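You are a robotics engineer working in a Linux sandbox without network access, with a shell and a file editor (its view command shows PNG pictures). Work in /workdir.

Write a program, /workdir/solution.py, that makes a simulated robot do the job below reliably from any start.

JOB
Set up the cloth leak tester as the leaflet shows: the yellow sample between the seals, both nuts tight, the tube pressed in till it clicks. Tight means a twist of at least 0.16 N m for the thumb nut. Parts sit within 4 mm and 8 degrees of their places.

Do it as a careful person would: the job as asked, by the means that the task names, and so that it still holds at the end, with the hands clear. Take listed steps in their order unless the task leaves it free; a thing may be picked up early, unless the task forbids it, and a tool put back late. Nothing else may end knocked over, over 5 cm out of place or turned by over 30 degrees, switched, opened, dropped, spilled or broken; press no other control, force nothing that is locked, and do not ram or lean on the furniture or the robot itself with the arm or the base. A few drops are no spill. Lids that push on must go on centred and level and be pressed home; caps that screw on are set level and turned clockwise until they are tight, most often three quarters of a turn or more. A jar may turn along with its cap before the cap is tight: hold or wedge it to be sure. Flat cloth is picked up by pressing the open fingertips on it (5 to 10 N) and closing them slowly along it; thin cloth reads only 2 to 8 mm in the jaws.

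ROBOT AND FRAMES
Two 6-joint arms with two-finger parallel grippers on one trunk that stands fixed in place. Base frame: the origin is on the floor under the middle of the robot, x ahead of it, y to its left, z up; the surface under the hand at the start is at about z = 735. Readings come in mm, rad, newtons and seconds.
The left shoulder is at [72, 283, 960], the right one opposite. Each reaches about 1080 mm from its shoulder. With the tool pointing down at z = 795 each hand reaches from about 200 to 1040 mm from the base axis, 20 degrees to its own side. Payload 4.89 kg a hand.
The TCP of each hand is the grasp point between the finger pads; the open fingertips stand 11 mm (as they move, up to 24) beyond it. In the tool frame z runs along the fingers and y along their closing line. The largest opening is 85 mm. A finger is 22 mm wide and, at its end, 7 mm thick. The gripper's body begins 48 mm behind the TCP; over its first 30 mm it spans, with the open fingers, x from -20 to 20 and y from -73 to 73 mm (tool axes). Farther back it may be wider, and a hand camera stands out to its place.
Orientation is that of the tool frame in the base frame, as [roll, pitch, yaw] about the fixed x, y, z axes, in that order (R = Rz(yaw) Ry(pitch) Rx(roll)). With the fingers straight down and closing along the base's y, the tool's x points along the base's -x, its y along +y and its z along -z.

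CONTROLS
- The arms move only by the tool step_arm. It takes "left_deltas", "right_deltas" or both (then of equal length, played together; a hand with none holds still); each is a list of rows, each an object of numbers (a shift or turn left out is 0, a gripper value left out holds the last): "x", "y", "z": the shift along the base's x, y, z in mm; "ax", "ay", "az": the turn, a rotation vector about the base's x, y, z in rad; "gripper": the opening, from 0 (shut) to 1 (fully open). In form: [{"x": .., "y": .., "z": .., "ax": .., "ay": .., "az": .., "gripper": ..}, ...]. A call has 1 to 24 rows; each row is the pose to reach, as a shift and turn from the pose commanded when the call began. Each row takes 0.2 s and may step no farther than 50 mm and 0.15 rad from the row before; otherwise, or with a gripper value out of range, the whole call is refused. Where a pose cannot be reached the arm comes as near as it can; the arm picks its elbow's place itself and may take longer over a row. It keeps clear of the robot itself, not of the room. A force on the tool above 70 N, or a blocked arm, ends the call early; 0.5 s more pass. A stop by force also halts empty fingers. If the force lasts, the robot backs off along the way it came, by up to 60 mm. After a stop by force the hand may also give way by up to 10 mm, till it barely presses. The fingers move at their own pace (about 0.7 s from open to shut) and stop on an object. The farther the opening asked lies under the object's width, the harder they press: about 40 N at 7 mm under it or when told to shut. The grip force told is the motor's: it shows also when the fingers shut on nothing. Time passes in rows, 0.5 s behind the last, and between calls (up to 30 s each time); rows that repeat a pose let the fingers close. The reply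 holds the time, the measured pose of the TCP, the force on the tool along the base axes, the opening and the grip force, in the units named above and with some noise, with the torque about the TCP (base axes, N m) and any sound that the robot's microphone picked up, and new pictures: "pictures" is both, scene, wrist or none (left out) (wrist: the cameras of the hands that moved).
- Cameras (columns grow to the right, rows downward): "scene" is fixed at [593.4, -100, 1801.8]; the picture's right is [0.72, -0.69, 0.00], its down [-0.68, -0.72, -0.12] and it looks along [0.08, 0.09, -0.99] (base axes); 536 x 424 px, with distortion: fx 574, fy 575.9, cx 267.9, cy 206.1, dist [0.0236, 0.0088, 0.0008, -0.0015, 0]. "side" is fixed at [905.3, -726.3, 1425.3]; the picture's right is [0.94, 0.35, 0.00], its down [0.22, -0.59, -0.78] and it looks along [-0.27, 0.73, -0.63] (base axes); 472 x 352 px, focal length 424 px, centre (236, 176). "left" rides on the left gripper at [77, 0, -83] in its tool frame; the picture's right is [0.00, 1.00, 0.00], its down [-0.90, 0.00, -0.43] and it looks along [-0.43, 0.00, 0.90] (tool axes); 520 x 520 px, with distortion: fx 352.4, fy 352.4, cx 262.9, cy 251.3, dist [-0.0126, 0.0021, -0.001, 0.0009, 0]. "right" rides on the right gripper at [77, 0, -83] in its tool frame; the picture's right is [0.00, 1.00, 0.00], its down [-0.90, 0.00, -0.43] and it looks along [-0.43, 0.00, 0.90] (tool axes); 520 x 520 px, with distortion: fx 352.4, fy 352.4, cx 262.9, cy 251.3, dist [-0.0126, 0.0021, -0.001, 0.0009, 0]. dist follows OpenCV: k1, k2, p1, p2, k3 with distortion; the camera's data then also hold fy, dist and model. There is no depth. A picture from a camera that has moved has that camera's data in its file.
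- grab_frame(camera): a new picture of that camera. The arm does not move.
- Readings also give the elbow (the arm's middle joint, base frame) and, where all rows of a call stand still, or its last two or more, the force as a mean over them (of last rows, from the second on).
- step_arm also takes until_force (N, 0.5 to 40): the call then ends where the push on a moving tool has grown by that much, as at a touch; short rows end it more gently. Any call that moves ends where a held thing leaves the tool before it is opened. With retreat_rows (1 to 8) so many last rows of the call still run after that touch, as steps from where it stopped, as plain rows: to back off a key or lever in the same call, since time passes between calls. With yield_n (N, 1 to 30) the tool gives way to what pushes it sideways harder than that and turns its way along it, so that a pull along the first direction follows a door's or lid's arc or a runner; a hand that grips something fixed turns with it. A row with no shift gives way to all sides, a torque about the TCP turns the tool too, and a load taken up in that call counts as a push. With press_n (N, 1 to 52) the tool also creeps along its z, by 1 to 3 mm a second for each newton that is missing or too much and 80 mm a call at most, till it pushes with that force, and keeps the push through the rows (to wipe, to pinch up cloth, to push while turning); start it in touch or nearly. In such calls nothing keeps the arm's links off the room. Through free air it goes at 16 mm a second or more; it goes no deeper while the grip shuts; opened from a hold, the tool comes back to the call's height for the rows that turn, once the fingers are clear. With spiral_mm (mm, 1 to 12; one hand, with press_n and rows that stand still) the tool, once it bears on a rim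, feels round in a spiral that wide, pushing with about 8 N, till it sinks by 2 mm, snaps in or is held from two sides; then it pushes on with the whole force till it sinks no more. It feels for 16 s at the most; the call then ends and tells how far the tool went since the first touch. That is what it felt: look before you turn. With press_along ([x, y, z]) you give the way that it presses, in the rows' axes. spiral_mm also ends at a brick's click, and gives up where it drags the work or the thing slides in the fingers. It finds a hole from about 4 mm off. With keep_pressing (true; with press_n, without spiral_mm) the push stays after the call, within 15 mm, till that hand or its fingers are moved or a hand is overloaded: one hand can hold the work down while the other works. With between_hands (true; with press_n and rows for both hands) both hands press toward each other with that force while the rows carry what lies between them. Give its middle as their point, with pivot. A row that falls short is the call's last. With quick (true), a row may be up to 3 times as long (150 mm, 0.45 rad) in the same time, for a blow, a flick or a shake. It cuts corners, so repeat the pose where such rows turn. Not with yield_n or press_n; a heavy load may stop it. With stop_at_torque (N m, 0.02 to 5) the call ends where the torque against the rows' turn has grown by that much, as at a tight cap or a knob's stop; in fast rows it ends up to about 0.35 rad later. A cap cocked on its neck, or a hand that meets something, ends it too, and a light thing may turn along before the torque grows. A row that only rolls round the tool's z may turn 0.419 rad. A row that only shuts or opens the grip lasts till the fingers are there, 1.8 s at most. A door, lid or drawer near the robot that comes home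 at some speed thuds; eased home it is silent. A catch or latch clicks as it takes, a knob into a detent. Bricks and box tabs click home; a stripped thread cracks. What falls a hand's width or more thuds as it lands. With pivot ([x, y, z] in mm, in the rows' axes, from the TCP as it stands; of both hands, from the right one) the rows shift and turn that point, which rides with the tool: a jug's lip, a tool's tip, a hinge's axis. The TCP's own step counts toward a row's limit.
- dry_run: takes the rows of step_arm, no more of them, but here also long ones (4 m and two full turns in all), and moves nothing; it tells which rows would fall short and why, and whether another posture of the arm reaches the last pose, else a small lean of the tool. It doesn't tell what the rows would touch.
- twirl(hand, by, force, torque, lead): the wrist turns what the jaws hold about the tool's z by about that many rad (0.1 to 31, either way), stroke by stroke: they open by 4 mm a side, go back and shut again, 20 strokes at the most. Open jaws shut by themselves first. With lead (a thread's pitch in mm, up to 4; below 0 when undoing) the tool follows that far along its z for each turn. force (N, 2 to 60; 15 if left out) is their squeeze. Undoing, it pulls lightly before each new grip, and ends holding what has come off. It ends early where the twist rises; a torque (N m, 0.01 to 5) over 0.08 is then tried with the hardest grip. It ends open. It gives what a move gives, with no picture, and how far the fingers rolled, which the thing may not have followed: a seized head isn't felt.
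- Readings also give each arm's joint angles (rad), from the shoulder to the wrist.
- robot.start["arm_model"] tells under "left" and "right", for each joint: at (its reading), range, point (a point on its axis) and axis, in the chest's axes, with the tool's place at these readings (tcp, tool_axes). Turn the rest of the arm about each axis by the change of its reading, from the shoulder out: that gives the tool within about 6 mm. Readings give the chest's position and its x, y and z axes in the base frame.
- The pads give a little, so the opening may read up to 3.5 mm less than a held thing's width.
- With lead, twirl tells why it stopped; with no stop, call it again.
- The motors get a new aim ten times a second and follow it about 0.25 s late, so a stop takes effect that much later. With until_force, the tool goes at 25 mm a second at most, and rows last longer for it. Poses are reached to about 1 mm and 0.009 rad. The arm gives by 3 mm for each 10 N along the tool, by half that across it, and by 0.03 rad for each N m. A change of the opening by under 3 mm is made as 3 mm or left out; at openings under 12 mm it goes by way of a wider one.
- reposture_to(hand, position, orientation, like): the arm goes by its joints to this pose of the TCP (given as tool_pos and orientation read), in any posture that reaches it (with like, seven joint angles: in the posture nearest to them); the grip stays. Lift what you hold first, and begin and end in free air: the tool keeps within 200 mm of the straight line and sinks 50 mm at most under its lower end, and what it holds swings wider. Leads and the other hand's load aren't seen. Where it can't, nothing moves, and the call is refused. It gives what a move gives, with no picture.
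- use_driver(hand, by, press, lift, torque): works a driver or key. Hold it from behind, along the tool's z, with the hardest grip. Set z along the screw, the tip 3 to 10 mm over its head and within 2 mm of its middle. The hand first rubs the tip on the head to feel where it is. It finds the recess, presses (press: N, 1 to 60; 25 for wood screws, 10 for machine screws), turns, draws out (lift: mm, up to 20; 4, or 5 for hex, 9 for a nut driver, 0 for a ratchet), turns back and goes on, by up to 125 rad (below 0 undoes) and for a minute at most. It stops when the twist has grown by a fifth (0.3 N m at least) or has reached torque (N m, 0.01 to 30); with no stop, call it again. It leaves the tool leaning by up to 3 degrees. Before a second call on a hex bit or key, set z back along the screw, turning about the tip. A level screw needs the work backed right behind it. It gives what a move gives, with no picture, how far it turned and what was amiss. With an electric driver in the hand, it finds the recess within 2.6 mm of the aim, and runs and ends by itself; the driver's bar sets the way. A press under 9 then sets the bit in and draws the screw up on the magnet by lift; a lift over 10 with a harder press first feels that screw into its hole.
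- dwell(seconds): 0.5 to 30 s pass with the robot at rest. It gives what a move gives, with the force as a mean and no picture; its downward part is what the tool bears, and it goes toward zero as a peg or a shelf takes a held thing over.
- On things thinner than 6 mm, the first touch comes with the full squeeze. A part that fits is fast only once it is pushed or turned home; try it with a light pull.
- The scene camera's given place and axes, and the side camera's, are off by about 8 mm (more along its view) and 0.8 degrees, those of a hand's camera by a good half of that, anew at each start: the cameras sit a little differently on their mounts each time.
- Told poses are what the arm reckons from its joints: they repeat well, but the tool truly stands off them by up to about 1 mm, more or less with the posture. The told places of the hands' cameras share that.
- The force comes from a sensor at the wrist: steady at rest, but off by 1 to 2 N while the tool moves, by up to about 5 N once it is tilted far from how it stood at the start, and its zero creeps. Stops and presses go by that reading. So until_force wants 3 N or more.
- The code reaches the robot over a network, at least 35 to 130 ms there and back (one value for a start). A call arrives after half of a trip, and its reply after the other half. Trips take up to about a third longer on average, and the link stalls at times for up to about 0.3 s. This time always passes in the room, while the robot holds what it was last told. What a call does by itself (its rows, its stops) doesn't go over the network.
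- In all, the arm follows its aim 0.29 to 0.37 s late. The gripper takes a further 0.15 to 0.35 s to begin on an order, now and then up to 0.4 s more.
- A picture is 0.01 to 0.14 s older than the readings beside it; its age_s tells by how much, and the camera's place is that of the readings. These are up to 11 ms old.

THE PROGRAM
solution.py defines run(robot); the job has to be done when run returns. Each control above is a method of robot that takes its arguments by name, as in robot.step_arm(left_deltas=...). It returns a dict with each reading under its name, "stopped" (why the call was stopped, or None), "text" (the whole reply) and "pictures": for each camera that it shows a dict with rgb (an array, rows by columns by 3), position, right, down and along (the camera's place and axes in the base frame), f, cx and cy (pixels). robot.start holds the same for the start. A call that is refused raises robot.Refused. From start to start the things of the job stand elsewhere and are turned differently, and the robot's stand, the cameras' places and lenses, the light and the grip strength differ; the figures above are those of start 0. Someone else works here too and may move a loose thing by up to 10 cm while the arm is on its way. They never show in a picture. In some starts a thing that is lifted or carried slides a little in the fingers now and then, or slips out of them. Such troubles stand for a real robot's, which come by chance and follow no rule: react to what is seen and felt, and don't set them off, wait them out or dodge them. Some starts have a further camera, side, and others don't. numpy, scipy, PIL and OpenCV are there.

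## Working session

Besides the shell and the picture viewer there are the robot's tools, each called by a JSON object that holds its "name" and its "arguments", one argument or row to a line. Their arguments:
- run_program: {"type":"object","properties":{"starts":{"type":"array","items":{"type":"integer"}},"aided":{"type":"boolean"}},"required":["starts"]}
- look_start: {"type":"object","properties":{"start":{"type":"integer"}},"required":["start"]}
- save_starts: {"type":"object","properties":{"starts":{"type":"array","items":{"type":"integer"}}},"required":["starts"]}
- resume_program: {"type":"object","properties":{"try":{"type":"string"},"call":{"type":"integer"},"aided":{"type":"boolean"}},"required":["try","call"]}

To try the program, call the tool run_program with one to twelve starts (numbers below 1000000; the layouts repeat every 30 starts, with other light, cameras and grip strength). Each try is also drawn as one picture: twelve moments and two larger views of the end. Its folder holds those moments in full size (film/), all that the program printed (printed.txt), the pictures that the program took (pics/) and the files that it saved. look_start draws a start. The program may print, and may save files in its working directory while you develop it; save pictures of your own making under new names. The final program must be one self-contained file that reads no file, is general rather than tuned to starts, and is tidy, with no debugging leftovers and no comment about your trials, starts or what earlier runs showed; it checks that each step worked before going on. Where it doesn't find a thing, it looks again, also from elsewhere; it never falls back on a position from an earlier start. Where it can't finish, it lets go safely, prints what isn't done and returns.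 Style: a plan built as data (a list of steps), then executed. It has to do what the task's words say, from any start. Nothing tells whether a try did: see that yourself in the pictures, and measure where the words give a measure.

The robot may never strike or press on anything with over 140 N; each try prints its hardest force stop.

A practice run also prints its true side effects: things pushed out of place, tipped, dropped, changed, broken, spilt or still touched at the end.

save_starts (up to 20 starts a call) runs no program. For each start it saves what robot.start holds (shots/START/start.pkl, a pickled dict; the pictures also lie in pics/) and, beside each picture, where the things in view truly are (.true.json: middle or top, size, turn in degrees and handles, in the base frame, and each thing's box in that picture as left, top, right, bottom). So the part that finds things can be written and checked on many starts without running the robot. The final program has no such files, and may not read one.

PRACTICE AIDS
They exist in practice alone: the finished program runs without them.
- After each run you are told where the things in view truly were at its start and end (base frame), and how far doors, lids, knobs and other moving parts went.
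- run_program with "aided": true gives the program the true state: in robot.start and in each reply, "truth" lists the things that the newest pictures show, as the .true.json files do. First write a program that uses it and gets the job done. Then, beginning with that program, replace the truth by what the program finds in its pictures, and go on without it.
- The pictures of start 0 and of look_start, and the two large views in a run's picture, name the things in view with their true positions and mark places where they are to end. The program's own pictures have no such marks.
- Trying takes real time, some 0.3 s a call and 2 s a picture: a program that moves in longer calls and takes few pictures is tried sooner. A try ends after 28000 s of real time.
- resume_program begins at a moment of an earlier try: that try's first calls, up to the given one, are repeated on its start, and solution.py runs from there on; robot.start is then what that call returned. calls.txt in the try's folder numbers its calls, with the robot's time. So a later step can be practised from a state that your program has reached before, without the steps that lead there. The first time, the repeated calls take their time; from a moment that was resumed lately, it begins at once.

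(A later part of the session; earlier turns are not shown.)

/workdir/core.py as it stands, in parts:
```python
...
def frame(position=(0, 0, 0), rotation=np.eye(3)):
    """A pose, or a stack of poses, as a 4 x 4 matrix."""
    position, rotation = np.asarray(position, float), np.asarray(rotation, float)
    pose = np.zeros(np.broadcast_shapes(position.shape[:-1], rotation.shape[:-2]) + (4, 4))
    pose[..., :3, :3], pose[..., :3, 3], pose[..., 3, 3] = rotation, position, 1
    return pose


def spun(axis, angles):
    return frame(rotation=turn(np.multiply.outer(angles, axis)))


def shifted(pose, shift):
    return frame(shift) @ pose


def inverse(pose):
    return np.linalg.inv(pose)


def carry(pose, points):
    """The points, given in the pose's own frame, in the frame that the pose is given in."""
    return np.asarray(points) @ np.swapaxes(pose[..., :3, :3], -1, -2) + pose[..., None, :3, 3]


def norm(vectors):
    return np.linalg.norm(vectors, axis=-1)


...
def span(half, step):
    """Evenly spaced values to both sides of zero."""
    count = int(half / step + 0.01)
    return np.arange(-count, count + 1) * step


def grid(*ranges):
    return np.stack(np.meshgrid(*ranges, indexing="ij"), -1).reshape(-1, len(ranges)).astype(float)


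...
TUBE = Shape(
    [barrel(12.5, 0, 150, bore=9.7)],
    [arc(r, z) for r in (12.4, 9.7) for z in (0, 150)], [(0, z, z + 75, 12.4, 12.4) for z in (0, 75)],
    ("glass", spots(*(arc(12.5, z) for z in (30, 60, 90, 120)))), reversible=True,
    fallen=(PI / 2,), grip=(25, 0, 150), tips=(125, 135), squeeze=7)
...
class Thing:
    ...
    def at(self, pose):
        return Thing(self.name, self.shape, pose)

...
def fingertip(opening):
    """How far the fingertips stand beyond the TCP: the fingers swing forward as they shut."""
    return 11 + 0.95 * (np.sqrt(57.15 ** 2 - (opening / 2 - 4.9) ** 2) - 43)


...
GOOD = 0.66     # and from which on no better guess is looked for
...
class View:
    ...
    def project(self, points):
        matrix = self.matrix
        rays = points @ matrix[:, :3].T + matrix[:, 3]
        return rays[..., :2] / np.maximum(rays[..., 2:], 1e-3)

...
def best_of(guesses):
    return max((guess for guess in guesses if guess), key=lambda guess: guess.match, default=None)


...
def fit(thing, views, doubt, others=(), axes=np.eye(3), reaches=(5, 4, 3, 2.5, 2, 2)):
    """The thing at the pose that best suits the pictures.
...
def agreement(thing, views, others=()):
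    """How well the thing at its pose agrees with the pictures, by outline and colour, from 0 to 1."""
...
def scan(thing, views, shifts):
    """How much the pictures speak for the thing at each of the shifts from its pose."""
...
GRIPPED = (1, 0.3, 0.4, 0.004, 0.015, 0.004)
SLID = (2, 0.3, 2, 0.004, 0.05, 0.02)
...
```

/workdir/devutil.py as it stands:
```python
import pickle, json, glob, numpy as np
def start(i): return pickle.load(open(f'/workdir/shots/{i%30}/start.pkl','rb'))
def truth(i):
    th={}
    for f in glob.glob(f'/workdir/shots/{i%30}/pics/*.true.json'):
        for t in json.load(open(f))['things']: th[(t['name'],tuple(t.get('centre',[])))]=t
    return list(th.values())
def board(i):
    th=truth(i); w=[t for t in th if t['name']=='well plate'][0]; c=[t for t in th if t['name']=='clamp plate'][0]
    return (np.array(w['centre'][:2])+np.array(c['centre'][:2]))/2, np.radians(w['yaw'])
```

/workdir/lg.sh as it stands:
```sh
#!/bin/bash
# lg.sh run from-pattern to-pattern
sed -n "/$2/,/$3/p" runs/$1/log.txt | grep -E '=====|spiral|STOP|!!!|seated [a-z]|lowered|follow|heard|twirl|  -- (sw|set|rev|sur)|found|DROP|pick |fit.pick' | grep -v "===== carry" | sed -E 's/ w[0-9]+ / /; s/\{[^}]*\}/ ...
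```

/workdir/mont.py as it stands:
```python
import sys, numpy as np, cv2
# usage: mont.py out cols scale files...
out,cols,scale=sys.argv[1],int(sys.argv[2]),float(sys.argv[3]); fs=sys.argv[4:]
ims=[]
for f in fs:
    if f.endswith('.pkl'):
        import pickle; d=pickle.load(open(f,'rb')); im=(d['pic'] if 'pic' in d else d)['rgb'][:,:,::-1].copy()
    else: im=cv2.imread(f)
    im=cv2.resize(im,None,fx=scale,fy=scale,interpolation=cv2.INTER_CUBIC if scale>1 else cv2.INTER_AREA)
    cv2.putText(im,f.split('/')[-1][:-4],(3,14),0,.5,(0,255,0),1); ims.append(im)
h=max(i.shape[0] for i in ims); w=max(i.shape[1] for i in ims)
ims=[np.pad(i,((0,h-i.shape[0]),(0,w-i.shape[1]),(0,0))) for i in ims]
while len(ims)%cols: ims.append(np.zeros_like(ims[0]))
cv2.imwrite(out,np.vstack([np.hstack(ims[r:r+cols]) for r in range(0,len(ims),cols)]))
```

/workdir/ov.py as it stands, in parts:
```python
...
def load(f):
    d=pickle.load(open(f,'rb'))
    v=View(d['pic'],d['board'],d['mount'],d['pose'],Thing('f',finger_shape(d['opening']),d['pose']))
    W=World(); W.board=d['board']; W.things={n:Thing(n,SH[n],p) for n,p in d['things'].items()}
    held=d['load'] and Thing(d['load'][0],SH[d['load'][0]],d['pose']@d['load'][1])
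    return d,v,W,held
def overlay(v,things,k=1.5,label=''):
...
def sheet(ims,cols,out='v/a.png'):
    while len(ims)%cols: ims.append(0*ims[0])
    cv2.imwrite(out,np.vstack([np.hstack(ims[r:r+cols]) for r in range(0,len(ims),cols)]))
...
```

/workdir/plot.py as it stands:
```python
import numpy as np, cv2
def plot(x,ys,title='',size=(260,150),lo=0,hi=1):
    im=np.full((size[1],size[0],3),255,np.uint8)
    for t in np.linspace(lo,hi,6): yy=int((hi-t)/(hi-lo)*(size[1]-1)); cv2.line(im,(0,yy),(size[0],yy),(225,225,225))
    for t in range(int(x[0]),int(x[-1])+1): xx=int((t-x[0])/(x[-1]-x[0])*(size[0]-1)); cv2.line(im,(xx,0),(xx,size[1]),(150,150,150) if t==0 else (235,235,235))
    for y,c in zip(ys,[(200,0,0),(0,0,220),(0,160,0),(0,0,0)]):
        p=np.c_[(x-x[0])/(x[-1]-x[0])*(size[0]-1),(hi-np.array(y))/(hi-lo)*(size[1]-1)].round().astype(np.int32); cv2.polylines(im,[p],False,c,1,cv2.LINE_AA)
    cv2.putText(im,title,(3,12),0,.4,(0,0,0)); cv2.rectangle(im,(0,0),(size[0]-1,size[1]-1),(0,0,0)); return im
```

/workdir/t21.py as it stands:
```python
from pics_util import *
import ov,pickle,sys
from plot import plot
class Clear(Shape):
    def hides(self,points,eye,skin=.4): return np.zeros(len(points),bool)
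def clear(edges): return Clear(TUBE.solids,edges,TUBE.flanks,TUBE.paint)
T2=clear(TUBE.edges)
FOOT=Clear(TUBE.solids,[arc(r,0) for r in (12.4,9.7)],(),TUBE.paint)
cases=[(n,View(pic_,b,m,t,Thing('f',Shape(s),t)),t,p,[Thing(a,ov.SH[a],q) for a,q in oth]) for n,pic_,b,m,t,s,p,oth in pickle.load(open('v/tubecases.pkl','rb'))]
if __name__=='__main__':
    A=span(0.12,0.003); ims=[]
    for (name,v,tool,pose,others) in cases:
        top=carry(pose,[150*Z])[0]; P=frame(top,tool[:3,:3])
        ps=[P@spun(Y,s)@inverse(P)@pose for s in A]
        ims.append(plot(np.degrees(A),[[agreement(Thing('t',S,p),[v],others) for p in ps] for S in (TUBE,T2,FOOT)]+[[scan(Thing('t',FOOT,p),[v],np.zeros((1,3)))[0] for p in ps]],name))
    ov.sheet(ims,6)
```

View /workdir/v/a.png

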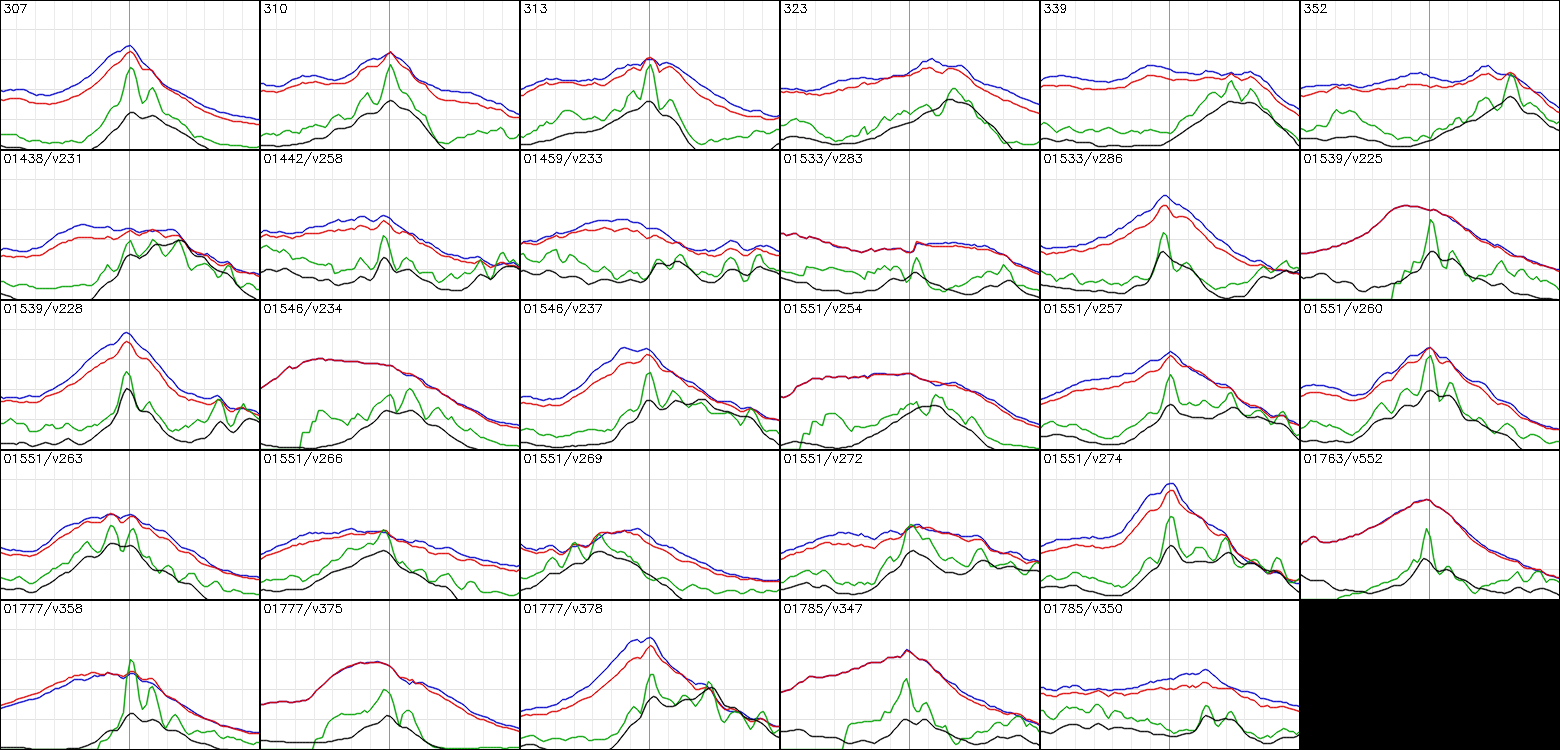

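```bash
cd /workdir && cat > t22.py <<'EOF'
from pics_util import *
import ov
ims=[]
for f in ['015_start51/v257','015_start51/v260','015_start51/v274','015_start46/v237']:
    d,v,W,held=ov.load(f'runs/{f}.pkl'); W.things['tube']=held
    c=v.project(carry(W.things['clamp plate'].pose,[24*Z]))[0].astype(int)
    os.environ['CROP']=f'{c[0]-40},{c[1]-40},{c[0]+40},{c[1]+50}'
    a=ov.overlay(v,[],5,f); b=ov.overlay(v,list(W.things.values()),5,f)
    ims.append(np.vstack([np.clip(a*1.6,0,255).astype(np.uint8),b]))
ov.sheet(ims,4)
EOF
OMP_NUM_THREADS=1 python3 t22.py; sed -n '/put tube/,/press tube/p' runs/015_start51/log.txt | cut -c1-200 | head -40
```

```text
===== carry_out put tube
248 t967 w1617 10r  g85 d [  90.  -228.    64.4] err [-0.3 -0.3 -0.4] z 986.1 F [-2.   0.7  0.2] w 84.8 0.1  
249 t968 w1618 1r {'pictures': 'wrist'}  d [0. 0. 0.] err [ 0.1  0.2 -0.1] z 986.0 F [-2.1  1.   0.1] w 84.8 0.2  
   follow tube 0.75 [ 505.22 -269.19  820.46] tilt 0
250 t973 w1622 23r {'until_force': 8} g39 d [  0.6   0.2 -91.5] err [-0.1 -0.6  0.6] z 895.1 F [-2.4  0.3  0.6] w 39.7 0.1  
251 t974 w1623 1r {'pictures': 'wrist'}  d [0. 0. 0.] err [ 0.   0.1 -0.1] z 895.0 F [-2.2  0.5  0.6] w 39.7 0.0  
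   fit[pick_up] tube 0.81 tool d [-0.01 -0.3  -0.09] deg [-0. -0.  0.]
252 t976 w1626 3r  g18 d [0. 0. 0.] err [ 0.  -0.1  0.1] z 895.1 F [-2.   0.2  0.8] w 25.0 20.3  
253 t977 w1628 4r   d [ 0.  0. 32.] err [0.2 0.1 0.3] z 927.4 F [-1.7  0.8 -0.1] w 25.0 19.9  
254 t978 w1629 1r {'pictures': 'wrist'}  d [0. 0. 0.] err [ 0.   0.1 -0.1] z 927.3 F [-1.9  0.7 -0.3] w 25.0 20.5  
   fit[sight_load] tube 0.68 tool d [0.39 0.38 0.  ] deg [-0.5  0.3  0. ]
255 t982 w1633 17r   d [-240.6   80.4   17.5] err [-0.1  0.3 -0. ] z 944.8 F [-1.3  1.1 -0.3] w 25.0 19.8  
256 t986 w1637 16r   d [150.1  89.7  99.9] err [-0.5 -0.  -0.3] z 1044.4 F [-2.1  1.   0. ] w 25.0 20.5  
257 t987 w1639 1r {'pictures': 'wrist'}  d [0. 0. 0.] err [-0.1 -0.1  0. ] z 1044.4 F [-2.   0.9  0.3] w 25.0 20.2  
   fit[sight_load] tube 0.68 tool d [0.01 0.16 0.03] deg [-0.1  0.   0. ]
   fit[sight_host] base 0.43 tool d [-0.39  0.34  0.1 ] deg [ 0. -0.  0.]
   fit[sight_host] base 0.36 tool d [ 0.07 -0.07 -0.  ] deg [-0.  -0.  -0.1]
   fit[sight_host] clamp plate 0.83 tool d [1.07 0.03 0.45] deg [ 0. -0.  0.]
258 t990 w1641 9r   d [ -0.2  -0.6 -21.6] err [0.5 0.4 0.6] z 1023.4 F [-2.4  1.2  0.2] w 25.0 20.2  
259 t992 w1644 21r {'until_force': 6}  d [  0.    0.  -25.2] err [ 0.1  0.1 21.4] z 1019.6 F [-1.6  0.8  1.6] w 25.0 19.9 STOP row 7: force 
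   lowered to [  0.33   0.28 123.87]
260 t993 w1647 1r {'pictures': 'wrist'}  d [0. 0. 0.] err [0. 0. 0.] z 1019.6 F [-1.6  1.   0.9] w 25.0 19.9  
   fit[sight_load] tube 0.68 tool d [-0.02 -0.01  0.03] deg [ 0.  0. -0.]
261 t1010 w1698 3r {'press_n': 9, 'spiral_mm': 2, 'press_along': [0, 0, -1]}  d [0. 0. 0.] err [-1.6 -0.8 -1.3] z 1018.3 F [-2.4  0.7  7.9] w 25.0 20.6  the right tool went since the first touch: [-1.
262 t1012 w1702 17r {'until_force': 6}  d [  0.    0.  -20.4] err [-0.1 -0.1 20.4] z 1018.3 F [-1.2  1.4  1. ] w 25.0 20.0 STOP row 4: force 
   lowered to [  1.02  -0.98 122.54]
263 t1013 w1704 1r {'pictures': 'wrist'}  d [0. 0. 0.] err [0. 0. 0.] z 1018.3 F [-1.6  1.4  0.8] w 25.0 20.3  
   fit[sight_load] tube 0.58 tool d [ 0.08 -0.14 -0.03] deg [ 0.1  0.3 -0. ]
   fit[sight_load] tube 0.67 tool d [ 0.26 -0.2  -1.09] deg [ 0.2 -0.7  0. ]
264 t1030 w1757 3r {'press_n': 9, 'spiral_mm': 3, 'press_along': [0, 0, -1]}  d [0. 0. 0.] err [-1.6 -0.2 -2. ] z 1016.3 F [-1.6  0.4  6.5] w 25.0 20.3  the right tool went since the first touch: [-1.
265 t1031 w1760 16r {'until_force': 6}  d [  0.    0.  -19.2] err [ 0.   0.  19.2] z 1016.3 F [-2.1  1.3  0.9] w 25.0 20.2 STOP row 3: force 
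   lowered to [  0.5   -1.43 121.65]
266 t1032 w1763 1r {'pictures': 'wrist'}  d [0. 0. 0.] err [0. 0. 0.] z 1016.3 F [-2.1  1.5  0.5] w 25.0 20.8  
   fit[sight_load] tube 0.46 tool d [-0.26 -0.17 -0.03] deg [0.1 0.1 0. ]
   fit[sight_load] tube 0.52 tool d [-0.44  0.12  0.49] deg [ 0.1  0.  -0.1]
267 t1050 w1812 3r {'press_n': 9, 'spiral_mm': 4, 'press_along': [0, 0, -1]}  d [0. 0. 0.] err [ 0.3 -3.3 -2.2] z 1014.1 F [-1.9  2.   5.8] w 24.3 19.7  the right tool went since the first touch: [0.5
268 t1051 w1815 15r {'until_force': 6}  d [  0.   0. -18.] err [ 0.   0.2 18. ] z 1014.1 F [-1.5  1.3  0.6] w 24.3 19.5 STOP row 4: force 
   lowered to [  3.69  -1.17 119.47]
269 t1052 w1818 1r {'pictures': 'wrist'}  d [0. 0. 0.] err [-0.3 -0.6 -0.1] z 1014.0 F [-2.3  2.6  0. ] w 24.3 19.6  
   fit[sight_load] tube 0.44 tool d [0.16 0.12 0.1 ] deg [ 0.   0.4 -0. ]
```

View /workdir/v/a.png

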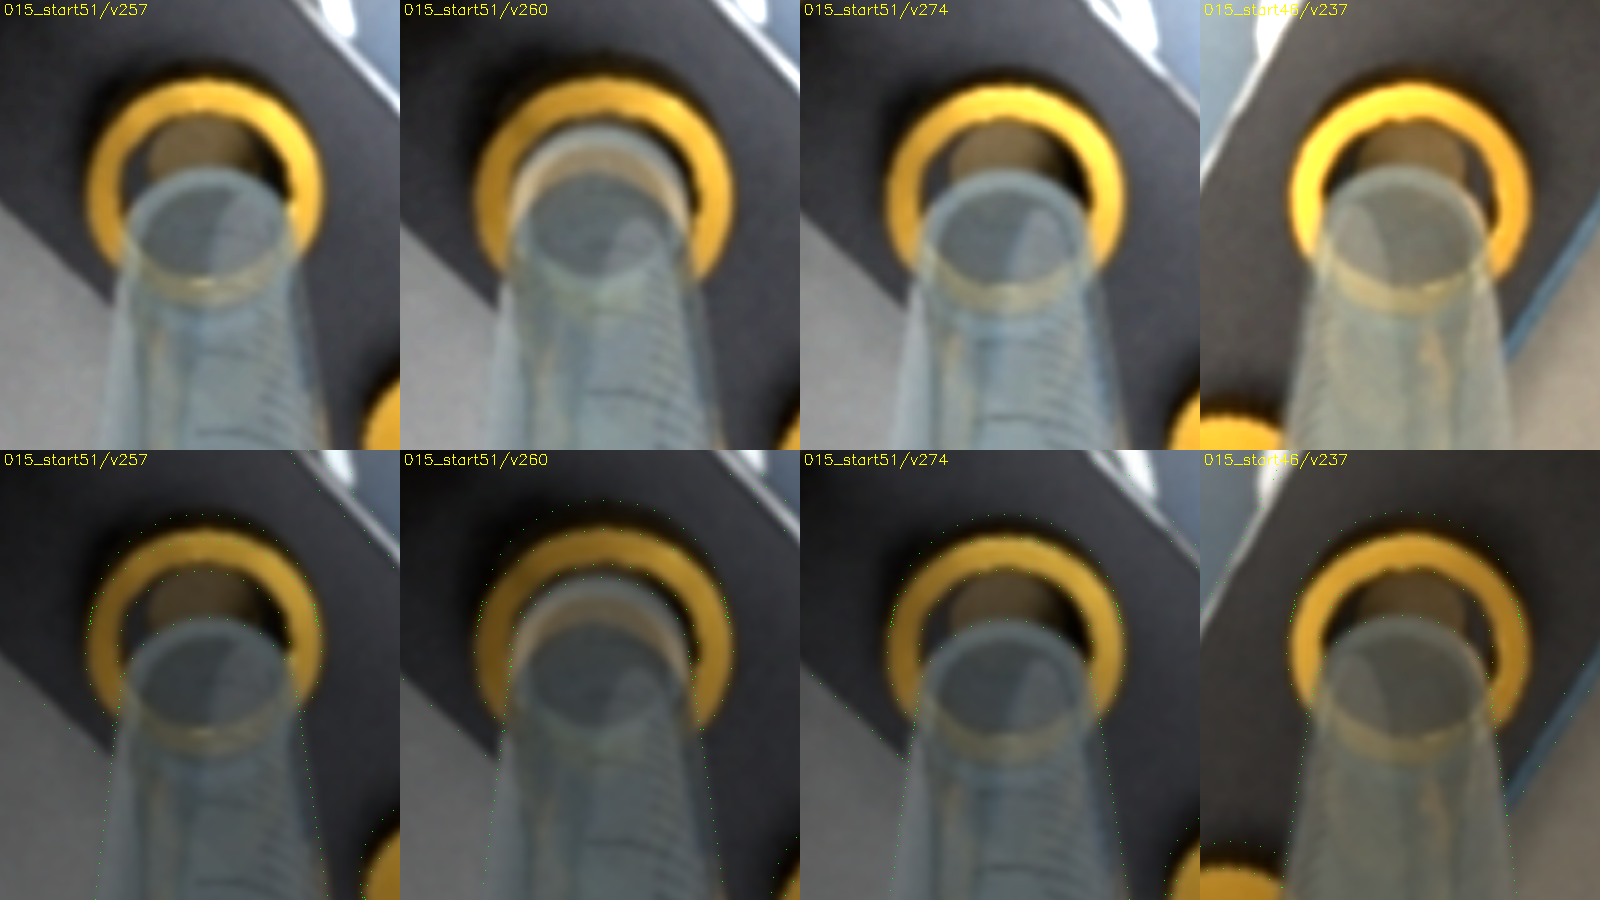

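```bash
cd /workdir && cat > t23.py <<'EOF'
from t21 import *
import time
def load_fit(shape,pose,tool,view,others,mode):
    held=Thing('tube',shape,pose); axes=tool[:3,:3]
    g=fit(held,[view],GRIPPED,others,axes,(3,2.5,2,2))
    if g.match<GOOD or mode>1:
        pivot=tool@frame((fingertip(25)-8)*Z)
        def sweep(held,angles,reach,step):
            swings=pivot@spun(Y,angles)@inverse(pivot)
            shifts=grid(span(reach,step),[0],span(reach,step))@axes.T
            scores=np.array([scan(held.at(s),[view],shifts) for s in swings@held.pose])
            a,b=np.unravel_index(scores.argmax(),scores.shape); return held.at(shifted(swings[a]@held.pose,shifts[b]))
        s=sweep(held,span(.6,.05),16,.8)
        if mode==0: slid=fit(s,[view],SLID,others,axes)
        else:
            sw=pivot@spun(Y,span(.06,.012))@inverse(pivot)
            slid=best_of(fit(s.at(w@s.pose),[view],GRIPPED,others,axes,(3,2.5,2,2)) for w in sw)
        if slid.match>g.match+(0.08 if mode==0 else 0.03): g=slid
    return g
rng=np.random.default_rng(0); res={}
for name,v,tool,pose,others in cases:
    others=[o for o in others if o.name!='tube']
    top=carry(pose,[150*Z])[0]; P=frame(top,tool[:3,:3])
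    ps=[P@spun(Y,s)@inverse(P)@pose for s in span(.09,.002)]
    ref=ps[int(np.argmax([agreement(Thing('t',FOOT,p),[v],others) for p in ps]))]
    ref=fit(Thing('t',T2,ref),[v],GRIPPED,others,tool[:3,:3],(2,1.5,1.5)).pose
    out=[]
    for sw,sl in ((0,0),(.05,0),(-.05,0),(0,3),(.02,-5)):
        p=shifted(P@spun(Y,sw)@inverse(P)@ref,ref[:3,2]*sl)
        for key,(S,m) in dict(old=(TUBE,0),clear0=(T2,0),opaque1=(TUBE,1),clear1=(T2,1),clear2=(T2,2)).items():
            g=load_fit(S,p,tool,v,others,m); e=carry(inverse(ref),[g.pose[:3,3]])[0]
            res.setdefault(key,[]).append((sw,sl,norm(e[:2]),abs(e[2]),g.match))
    print(name,' '.join(k+':'+','.join('%.1f'%x[2] for x in r[-5:])+' m%.2f'%r[-5][4] for k,r in res.items()),flush=True)
for k,r in res.items():
    r=np.array(r).reshape(-1,5,5); print(k,'within 1mm',(r[...,2]<1).mean(0),'z within 2',(r[...,3]<2).mean(0))
EOF
time OMP_NUM_THREADS=1 python3 t23.py
```

```text
307 old:0.3,6.6,6.6,0.2,2.3 m0.70 clear0:0.1,0.1,0.1,0.1,1.5 m0.66 opaque1:0.3,6.6,6.6,0.2,75.1 m0.70 clear1:0.1,0.1,0.1,0.2,1.6 m0.66 clear2:0.1,0.1,0.1,0.2,1.6 m0.66
310 old:0.3,7.1,7.4,74.6,1.9 m0.65 clear0:0.1,0.1,0.1,0.1,1.1 m0.66 opaque1:0.3,7.1,7.4,74.6,74.5 m0.65 clear1:0.1,0.1,0.0,0.2,0.4 m0.66 clear2:0.1,0.1,0.0,0.2,0.4 m0.66
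313 old:0.2,6.7,7.4,0.4,72.4 m0.66 clear0:0.2,7.0,0.2,0.2,2.4 m0.66 opaque1:0.2,6.7,74.4,0.4,75.0 m0.66 clear1:0.2,7.0,0.2,0.3,0.8 m0.66 clear2:0.2,7.0,0.2,0.3,0.8 m0.66
323 old:0.6,6.8,7.2,0.4,1.5 m0.62 clear0:0.3,0.3,0.3,0.3,1.1 m0.62 opaque1:0.6,81.5,7.2,0.4,1.5 m0.62 clear1:0.3,0.3,0.4,0.3,1.8 m0.62 clear2:0.3,0.3,0.4,0.3,1.8 m0.62
339 old:0.4,2.7,7.8,2.6,2.7 m0.55 clear0:0.4,2.0,7.5,2.0,3.0 m0.57 opaque1:0.4,2.6,3.8,2.5,2.6 m0.55 clear1:0.4,1.9,1.8,1.8,0.5 m0.57 clear2:0.4,1.9,1.8,1.8,0.5 m0.57
352 old:0.5,0.6,0.5,0.5,0.3 m0.63 clear0:0.2,0.7,0.7,0.7,1.6 m0.55 opaque1:0.5,0.5,2.9,0.4,0.5 m0.62 clear1:0.6,0.3,0.2,0.5,2.1 m0.62 clear2:0.6,0.3,0.2,0.5,2.1 m0.62
01438/v231 old:6.9,6.9,7.0,6.9,2.0 m0.68 clear0:0.0,4.7,7.1,4.8,1.5 m0.43 opaque1:6.8,6.8,7.0,6.8,2.0 m0.67 clear1:1.6,1.8,7.1,1.7,1.8 m0.48 clear2:1.6,1.8,7.1,1.7,1.8 m0.48
01442/v258 old:0.1,0.5,6.6,0.6,0.2 m0.61 clear0:0.2,0.2,0.2,0.2,0.2 m0.59 opaque1:0.1,0.6,0.6,0.5,0.4 m0.61 clear1:0.2,0.2,0.2,0.2,0.3 m0.59 clear2:0.2,0.2,0.2,0.2,0.3 m0.59
01459/v233 old:0.3,8.0,35.6,35.7,4.2 m0.46 clear0:0.2,7.5,7.3,0.1,3.6 m0.43 opaque1:11.0,8.0,35.7,35.7,8.1 m0.50 clear1:0.2,7.5,19.4,7.5,3.6 m0.43 clear2:0.2,7.5,19.4,7.5,3.6 m0.43
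01533/v283 old:19.0,20.3,20.2,20.3,20.5 m0.64 clear0:20.7,21.1,20.3,21.4,20.6 m0.51 opaque1:18.7,17.0,20.7,18.3,17.7 m0.64 clear1:17.5,17.5,17.5,19.9,18.3 m0.52 clear2:17.5,17.5,17.5,19.9,18.3 m0.52
01533/v286 old:0.0,0.0,0.0,0.1,0.1 m0.72 clear0:0.1,0.1,6.9,0.1,2.4 m0.65 opaque1:0.0,0.1,0.0,0.1,0.6 m0.72 clear1:0.1,0.2,6.9,0.0,2.4 m0.65 clear2:0.1,0.2,6.9,0.0,2.4 m0.65
01539/v225 old:0.1,0.1,0.1,0.1,0.4 m0.80 clear0:0.0,0.1,0.1,0.1,0.2 m0.72 opaque1:0.1,0.2,0.1,0.1,0.3 m0.80 clear1:0.0,0.2,0.1,0.1,0.4 m0.72 clear2:0.0,0.2,0.1,0.1,0.4 m0.72
01539/v228 old:0.0,0.1,0.1,0.1,0.2 m0.81 clear0:0.0,0.1,0.1,0.1,0.1 m0.74 opaque1:0.0,0.1,0.1,0.1,0.4 m0.81 clear1:0.0,0.0,0.1,0.0,0.5 m0.74 clear2:0.0,0.0,0.1,0.0,0.5 m0.74
01546/v234 old:0.5,8.6,7.8,8.6,7.6 m0.60 clear0:0.7,0.9,0.9,0.8,2.3 m0.62 opaque1:0.5,8.4,8.5,8.4,8.7 m0.60 clear1:0.7,0.8,0.8,0.9,2.5 m0.62 clear2:0.7,0.8,0.8,0.9,2.5 m0.62
01546/v237 old:0.1,0.1,5.5,0.1,3.3 m0.68 clear0:0.1,0.1,0.1,0.1,0.7 m0.64 opaque1:0.1,3.9,3.1,4.0,3.9 m0.68 clear1:0.1,0.1,0.2,0.3,0.9 m0.64 clear2:0.1,0.1,0.2,0.3,0.9 m0.64
01551/v254 old:0.9,8.3,7.1,7.6,8.5 m0.57 clear0:0.6,6.6,7.2,0.9,6.1 m0.51 opaque1:0.9,7.6,7.1,8.7,8.7 m0.57 clear1:0.6,7.5,7.2,4.2,6.5 m0.51 clear2:0.6,7.5,7.2,4.2,6.5 m0.51
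01551/v257 old:0.1,0.1,0.1,0.1,5.8 m0.68 clear0:0.1,0.1,0.1,0.1,0.1 m0.65 opaque1:0.1,0.2,0.2,0.2,3.1 m0.68 clear1:0.1,0.1,0.1,0.1,0.8 m0.65 clear2:0.1,0.1,0.1,0.1,0.8 m0.65
01551/v260 old:0.0,0.0,0.0,0.0,0.1 m0.68 clear0:0.1,0.1,0.1,0.1,2.6 m0.69 opaque1:0.0,0.1,0.2,0.2,0.6 m0.68 clear1:0.1,0.2,0.2,0.3,0.2 m0.69 clear2:0.1,0.2,0.2,0.3,0.2 m0.69
01551/v263 old:0.1,0.2,0.2,0.2,17.2 m0.66 clear0:0.2,0.3,0.3,0.3,0.3 m0.69 opaque1:0.1,0.3,0.2,0.3,18.2 m0.66 clear1:0.2,0.3,0.3,0.4,0.8 m0.69 clear2:0.2,0.3,0.3,0.4,0.8 m0.69
01551/v266 old:0.3,2.2,7.7,2.3,6.4 m0.47 clear0:0.1,2.4,7.4,2.4,6.8 m0.48 opaque1:7.0,2.4,7.1,7.1,6.5 m0.53 clear1:6.9,6.7,7.0,7.0,7.1 m0.52 clear2:6.9,6.7,7.0,7.0,7.1 m0.52
01551/v269 old:1.2,1.3,1.3,1.3,1.1 m0.70 clear0:0.7,0.5,1.2,1.2,0.5 m0.62 opaque1:1.0,1.3,1.2,1.3,1.4 m0.66 clear1:0.7,2.7,0.9,1.0,3.5 m0.62 clear2:0.7,2.7,0.9,1.0,3.5 m0.62
01551/v272 old:2.2,2.2,2.2,2.2,2.1 m0.67 clear0:2.2,2.2,2.2,2.2,2.1 m0.68 opaque1:2.3,2.3,2.1,2.2,1.5 m0.66 clear1:2.3,2.4,2.4,2.5,1.2 m0.67 clear2:2.3,2.4,2.4,2.5,1.2 m0.67
01551/v274 old:0.0,0.0,0.0,0.0,1.9 m0.78 clear0:0.0,0.0,0.0,0.0,2.3 m0.74 opaque1:0.0,0.3,0.1,0.4,1.5 m0.78 clear1:0.0,0.1,0.0,0.1,2.1 m0.74 clear2:0.0,0.1,0.0,0.1,2.1 m0.74
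01763/v552 old:0.1,0.0,0.0,0.0,0.3 m0.74 clear0:0.0,0.3,0.0,0.0,0.3 m0.66 opaque1:0.1,0.1,0.0,0.0,0.4 m0.74 clear1:0.0,0.5,0.3,0.1,0.4 m0.66 clear2:0.0,0.5,0.3,0.1,0.4 m0.66
01777/v358 old:0.1,12.7,12.2,12.5,13.3 m0.53 clear0:0.1,0.1,0.1,0.1,4.5 m0.52 opaque1:0.1,13.5,14.3,13.5,12.6 m0.53 clear1:0.1,0.1,0.1,0.1,4.8 m0.52 clear2:0.1,0.1,0.1,0.1,4.8 m0.52
01777/v375 old:0.5,0.7,6.2,7.1,4.8 m0.68 clear0:0.6,0.7,0.7,0.7,2.3 m0.65 opaque1:0.5,0.6,6.3,13.3,0.5 m0.68 clear1:0.6,0.6,0.6,0.7,2.0 m0.65 clear2:0.6,0.6,0.6,0.7,2.0 m0.65
01777/v378 old:0.0,2.3,2.3,2.3,2.4 m0.75 clear0:0.0,0.0,0.0,0.1,6.0 m0.70 opaque1:0.0,3.3,3.3,3.3,0.0 m0.75 clear1:0.0,0.0,0.0,0.1,1.7 m0.70 clear2:0.0,0.0,0.0,0.1,1.7 m0.70
01785/v347 old:0.1,0.1,0.1,0.1,0.2 m0.72 clear0:0.1,0.1,0.1,0.1,0.3 m0.61 opaque1:0.1,0.1,0.1,0.1,0.2 m0.72 clear1:0.1,0.1,0.2,0.1,0.4 m0.61 clear2:0.1,0.1,0.2,0.1,0.4 m0.61
01785/v350 old:0.2,21.8,21.5,21.4,11.7 m0.49 clear0:0.2,7.1,7.3,22.0,3.2 m0.46 opaque1:22.2,21.2,19.3,19.1,11.9 m0.52 clear1:0.2,22.1,4.2,22.1,6.0 m0.46 clear2:0.2,22.1,4.2,22.1,6.0 m0.46
old within 1mm [0.86 0.45 0.34 0.52 0.28] z within 2 [0.9  0.72 0.79 0.52 0.48]
clear0 within 1mm [0.93 0.69 0.66 0.76 0.31] z within 2 [0.97 0.76 0.93 0.72 0.31]
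opaque1 within 1mm [0.76 0.41 0.34 0.48 0.34] z within 2 [0.79 0.69 0.66 0.48 0.41]
clear1 within 1mm [0.86 0.66 0.69 0.72 0.41] z within 2 [0.86 0.72 0.83 0.76 0.24]
clear2 within 1mm [0.86 0.66 0.69 0.72 0.41] z within 2 [0.86 0.72 0.83 0.76 0.24]
real	3m10.369s
user	3m9.575s
sys	0m6.053s
```

```bash
cd /workdir && cat > t23.py <<'EOF'
from t21 import *
import time
def load_fit(shape,pose,tool,view,others,mode):
    held=Thing('tube',shape,pose); axes=tool[:3,:3]
    g=[fit(held,[view],GRIPPED,others,axes,(3,2.5,2,2))]
    pivot=tool@frame((fingertip(25)-8)*Z)
    def sweep(held,angles,reach,step):
        swings=pivot@spun(Y,angles)@inverse(pivot)
        shifts=grid(span(reach,step),[0],span(reach,step))@axes.T
        scores=np.array([scan(held.at(s),[view],shifts) for s in swings@held.pose])
        a,b=np.unravel_index(scores.argmax(),scores.shape); return held.at(shifted(swings[a]@held.pose,shifts[b]))
    if mode[2] or g[0].match<GOOD:
        g.append(fit(sweep(held,span(.08,.008),6.4,.4),[view],GRIPPED,others,axes,(3,2.5,2,2)))
    if g[0].match<GOOD:
        g.append(fit(sweep(held,span(.6,.05),16,.8),[view],SLID,others,axes))
    far=lambda t:norm(carry(t.pose,shape.hull)-carry(pose,shape.hull)).max()
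    return max(g,key=lambda t:t.match-mode[0]*far(t)-mode[1]*(t is not g[0]))
rng=np.random.default_rng(0); res={}
for name,v,tool,pose,others in cases:
    if name in('01533/v283','01551/v272','01551/v269','339'): continue
    others=[o for o in others if o.name!='tube']
    top=carry(pose,[150*Z])[0]; P=frame(top,tool[:3,:3])
    ps=[P@spun(Y,s)@inverse(P)@pose for s in span(.09,.002)]
    ref=ps[int(np.argmax([agreement(Thing('t',FOOT,p),[v],others) for p in ps]))]
    ref=fit(Thing('t',T2,ref),[v],GRIPPED,others,tool[:3,:3],(2,1.5,1.5)).pose
    out=[]
    for sw,sl in ((0,0),(.05,0),(-.05,0),(0,3),(.02,-5)):
        p=shifted(P@spun(Y,sw)@inverse(P)@ref,ref[:3,2]*sl)
        for key,(S,m) in dict(a=(T2,(.008,.0,0)),b=(T2,(.008,.0,1))).items():
            g=load_fit(S,p,tool,v,others,m); e=carry(inverse(ref),[g.pose[:3,3]])[0]
            res.setdefault(key,[]).append((sw,sl,norm(e[:2]),abs(e[2]),g.match))
    print(name,' '.join(k+':'+','.join('%.1f/%.1f'%(x[2],x[3]) for x in r[-5:])+' m%.2f'%r[-5][4] for k,r in res.items()),flush=True)
for k,r in res.items():
    r=np.array(r).reshape(-1,5,5); print(k,'within 1mm',(r[...,2]<1).mean(0),'z within 2',(r[...,3]<2).mean(0))
EOF
time OMP_NUM_THREADS=1 python3 t23.py
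```

```text
307 a:0.1/0.0,0.2/0.5,0.1/0.0,0.1/0.3,1.5/11.4 m0.66 b:0.1/0.0,0.2/0.5,0.1/0.0,0.1/0.3,1.5/11.4 m0.66
310 a:0.1/0.3,0.1/0.5,0.1/0.1,0.1/0.3,1.1/11.5 m0.66 b:0.1/0.3,0.1/0.5,0.1/0.1,0.1/0.3,1.1/11.5 m0.66
313 a:0.2/0.0,0.2/0.1,0.2/0.0,0.2/0.1,0.2/0.0 m0.66 b:0.2/0.0,0.2/0.1,0.2/0.0,0.2/0.1,0.2/0.0 m0.66
323 a:0.3/0.3,0.3/0.8,0.3/0.7,0.3/0.8,0.3/0.3 m0.62 b:0.3/0.3,0.3/0.8,0.3/0.7,0.3/0.8,0.3/0.3 m0.62
352 a:0.7/2.5,0.7/2.5,0.7/2.4,0.7/2.5,0.6/2.1 m0.62 b:0.7/2.5,0.7/2.5,0.7/2.4,0.7/2.5,0.6/2.1 m0.62
01438/v231 a:1.5/5.0,1.5/5.0,7.1/0.1,1.0/3.3,1.5/4.9 m0.49 b:1.5/5.0,1.5/5.0,7.1/0.1,1.0/3.3,1.5/4.9 m0.49
01442/v258 a:0.2/0.0,0.2/0.1,0.2/0.2,0.2/0.1,0.2/0.3 m0.59 b:0.2/0.0,0.2/0.1,0.2/0.2,0.2/0.1,0.2/0.3 m0.59
01459/v233 a:0.2/0.1,7.5/0.1,7.3/0.1,0.1/3.0,3.6/4.9 m0.43 b:0.2/0.1,7.5/0.1,7.3/0.1,0.1/3.0,3.6/4.9 m0.43
01533/v286 a:0.1/0.1,0.1/0.1,0.1/0.0,0.1/0.1,0.1/0.1 m0.65 b:0.1/0.1,0.1/0.1,0.1/0.0,0.1/0.1,0.1/0.1 m0.65
01539/v225 a:0.0/0.1,0.1/0.2,0.1/0.2,0.1/0.2,0.2/0.3 m0.72 b:0.0/0.1,0.1/0.2,0.1/0.2,0.1/0.2,0.2/0.3 m0.72
01539/v228 a:0.0/0.0,0.1/0.1,0.1/0.1,0.1/0.1,0.1/0.1 m0.74 b:0.0/0.0,0.1/0.1,0.1/0.1,0.1/0.1,0.1/0.1 m0.74
01546/v234 a:0.8/0.3,0.9/0.3,0.9/0.3,0.8/0.3,0.9/1.1 m0.63 b:0.8/0.3,0.9/0.3,0.9/0.3,0.8/0.3,0.9/1.1 m0.63
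01546/v237 a:0.1/0.0,0.1/0.2,0.1/0.2,0.1/0.2,0.2/0.7 m0.64 b:0.1/0.0,0.1/0.2,0.1/0.2,0.1/0.2,0.2/0.7 m0.64
01551/v254 a:0.6/0.2,1.1/4.6,7.2/0.1,0.9/3.0,6.1/11.4 m0.51 b:0.6/0.2,1.1/4.6,7.2/0.1,0.9/3.0,6.1/11.4 m0.51
01551/v257 a:0.1/0.0,0.1/0.3,0.1/0.1,0.1/0.1,0.1/0.3 m0.65 b:0.1/0.0,0.1/0.3,0.1/0.1,0.1/0.1,0.1/0.3 m0.65
01551/v260 a:0.1/0.0,0.2/0.5,0.1/0.3,0.2/0.4,0.1/0.2 m0.69 b:0.1/0.0,0.2/0.5,0.1/0.3,0.2/0.4,0.1/0.2 m0.69
01551/v263 a:0.2/0.2,0.3/0.5,0.3/0.4,0.3/0.5,0.5/1.1 m0.69 b:0.2/0.2,0.3/0.5,0.3/0.4,0.3/0.5,0.5/1.1 m0.69
01551/v266 a:0.1/0.1,5.3/2.0,7.4/0.1,4.5/2.9,4.9/2.1 m0.48 b:0.1/0.1,5.3/2.0,7.4/0.1,4.5/2.9,4.9/2.1 m0.48
01551/v274 a:0.0/0.0,0.0/0.1,0.0/0.0,0.0/0.0,0.1/0.4 m0.74 b:0.0/0.0,0.0/0.1,0.0/0.0,0.0/0.0,0.1/0.4 m0.74
01763/v552 a:0.0/0.1,0.3/0.4,0.0/0.1,0.0/0.1,0.4/0.7 m0.66 b:0.0/0.1,0.3/0.4,0.0/0.1,0.0/0.1,0.4/0.7 m0.66
01777/v358 a:0.1/0.0,0.1/0.0,0.1/0.0,0.1/0.1,0.1/0.3 m0.52 b:0.1/0.0,0.1/0.0,0.1/0.0,0.1/0.1,0.1/0.3 m0.52
01777/v375 a:0.7/0.1,0.7/0.1,0.7/0.0,0.7/0.1,0.7/0.6 m0.65 b:0.7/0.1,0.7/0.1,0.7/0.0,0.7/0.1,0.7/0.6 m0.65
01777/v378 a:0.0/0.0,0.1/0.2,0.0/0.0,0.1/0.0,0.1/0.3 m0.70 b:0.0/0.0,0.1/0.2,0.0/0.0,0.1/0.0,0.1/0.3 m0.70
01785/v347 a:0.1/0.0,0.1/0.2,0.1/0.2,0.1/0.2,0.3/0.7 m0.61 b:0.1/0.0,0.1/0.2,0.1/0.2,0.1/0.2,0.3/0.7 m0.61
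01785/v350 a:0.2/0.0,7.1/0.2,7.3/0.2,0.3/3.1,15.3/0.7 m0.46 b:0.2/0.0,7.1/0.2,7.3/0.2,0.3/3.1,15.3/0.7 m0.46
a within 1mm [0.96 0.8  0.8  0.96 0.72] z within 2 [0.92 0.84 0.96 0.76 0.72]
b within 1mm [0.96 0.8  0.8  0.96 0.72] z within 2 [0.92 0.84 0.96 0.76 0.72]
real	0m53.654s
user	0m54.613s
sys	0m1.915s
```

```bash
cd /workdir && ls runs/017_start64/*.pkl | tr '\n' ' ' | sed 's/runs.017_start64.//g'; ./lg.sh 017_start64 "put seal" "ZZZ" 150 | head -60; python3 mont.py v/a.png 3 1 runs/017_start66/v125.pkl runs/017_start66/v127.pkl runs/017_start66/v130.pkl
```

```text
v004.pkl v006.pkl v008.pkl v010.pkl v012.pkl v014.pkl v016.pkl v018.pkl v021.pkl v023.pkl v025.pkl v028.pkl v030.pkl v035.pkl v037.pkl v039.pkl v042.pkl v048.pkl v050.pkl v053.pkl v055.pkl v057.pkl v060.pkl v063.pkl v066.pkl v071.pkl v073.pkl v075.pkl v078.pkl v081.pkl v084.pkl v089.pkl v091.pkl v093.pkl v096.pkl v101.pkl v103.pkl v106.pkl v108.pkl v110.pkl v113.pkl v116.pkl v122.pkl v124.pkl v126.pkl v129.pkl v135.pkl v137.pkl v140.pkl v142.pkl v144.pkl v146.pkl v151.pkl v153.pkl v155.pkl v157.pkl v159.pkl v166.pkl v168.pkl v171.pkl v175.pkl v177.pkl v180.pkl v184.pkl v186.pkl v189.pkl v193.pkl v195.pkl v198.pkl v202.pkl v204.pkl v207.pkl v211.pkl v213.pkl v216.pkl v220.pkl v222.pkl v225.pkl v227.pkl v229.pkl v231.pkl v233.pkl v235.pkl v237.pkl v240.pkl  follow seal 1 0.82 [-160.1 105.1 10.8] tilt 1
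 fit[pick_up] seal 1 0.83 tool deg [ 0. -0.1 0. ]
 DROP seal 1 at [ -0.4 20. 138.2]
!!! the seal 1 slipped out of the fingers
 found 0.78 [-0.6 18. 92.5] tilt 34
 pick right cost 3.7 hand tilt 31 hold tilt 30
 follow seal 1 0.75 [ 0.1 17.9 92.6] tilt 34
 pick right cost 1.5 hand tilt 30 hold tilt 10
 follow seal 1 0.81 [-0.4 17.6 92.7] tilt 34
 pick right cost 1.5 hand tilt 30 hold tilt 10
 fit[pick_up] seal 1 0.70 tool deg [-0.1 -0. 0.1]
!!! the fingers did not get the seal 1
 pick right cost 1.5 hand tilt 30 hold tilt 10
 follow seal 1 0.80 [-2.6 13.1 91.3] tilt 33
 pick right cost 3.7 hand tilt 53 hold tilt 20
 follow seal 1 0.71 [-3.6 13.2 91.8] tilt 33
 pick right cost 2.6 hand tilt 14 hold tilt 20
 follow seal 1 0.76 [-3.1 13.7 91.9] tilt 33
 pick right cost 1.5 hand tilt 23 hold tilt 10
 follow seal 1 0.78 [-2.9 13.6 91.9] tilt 33
 pick right cost 1.5 hand tilt 23 hold tilt 10
 fit[pick_up] seal 1 0.79 tool deg [ 0.1 -0. -0.3]
!!! the seal 1 slipped out of the fingers
 found 0.74 [-2.9 16.2 93. ] tilt 53
!!! there is no way to take the seal 1
 found 0.76 [-2.7 16.1 93.1] tilt 53
!!! there is no way to take the seal 1
 found 0.73 [-2.8 16. 92.7] tilt 53
!!! there is no way to take the seal 1
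 found 0.75 [-3. 16.2 92.8] tilt 53
!!! there is no way to take the seal 1
 found 0.74 [-3. 16.4 92.6] tilt 53
!!! there is no way to take the seal 1
 found 0.75 [-3.1 16.2 92.8] tilt 53
!!! there is no way to take the seal 1
 found 0.55 [-3.9 15.2 90.4] tilt 43
 -- survey
 found 0.78 [-3. 16.3 92.9] tilt 53
!!! there is no way to take the seal 1; leaving it at that
!!! Not done: put the seal 1, put the hoop, put the seal 2, put the clamp plate, put the nut 1, tighten the nut 1, put the nut 2, tighten the nut 2, t
```

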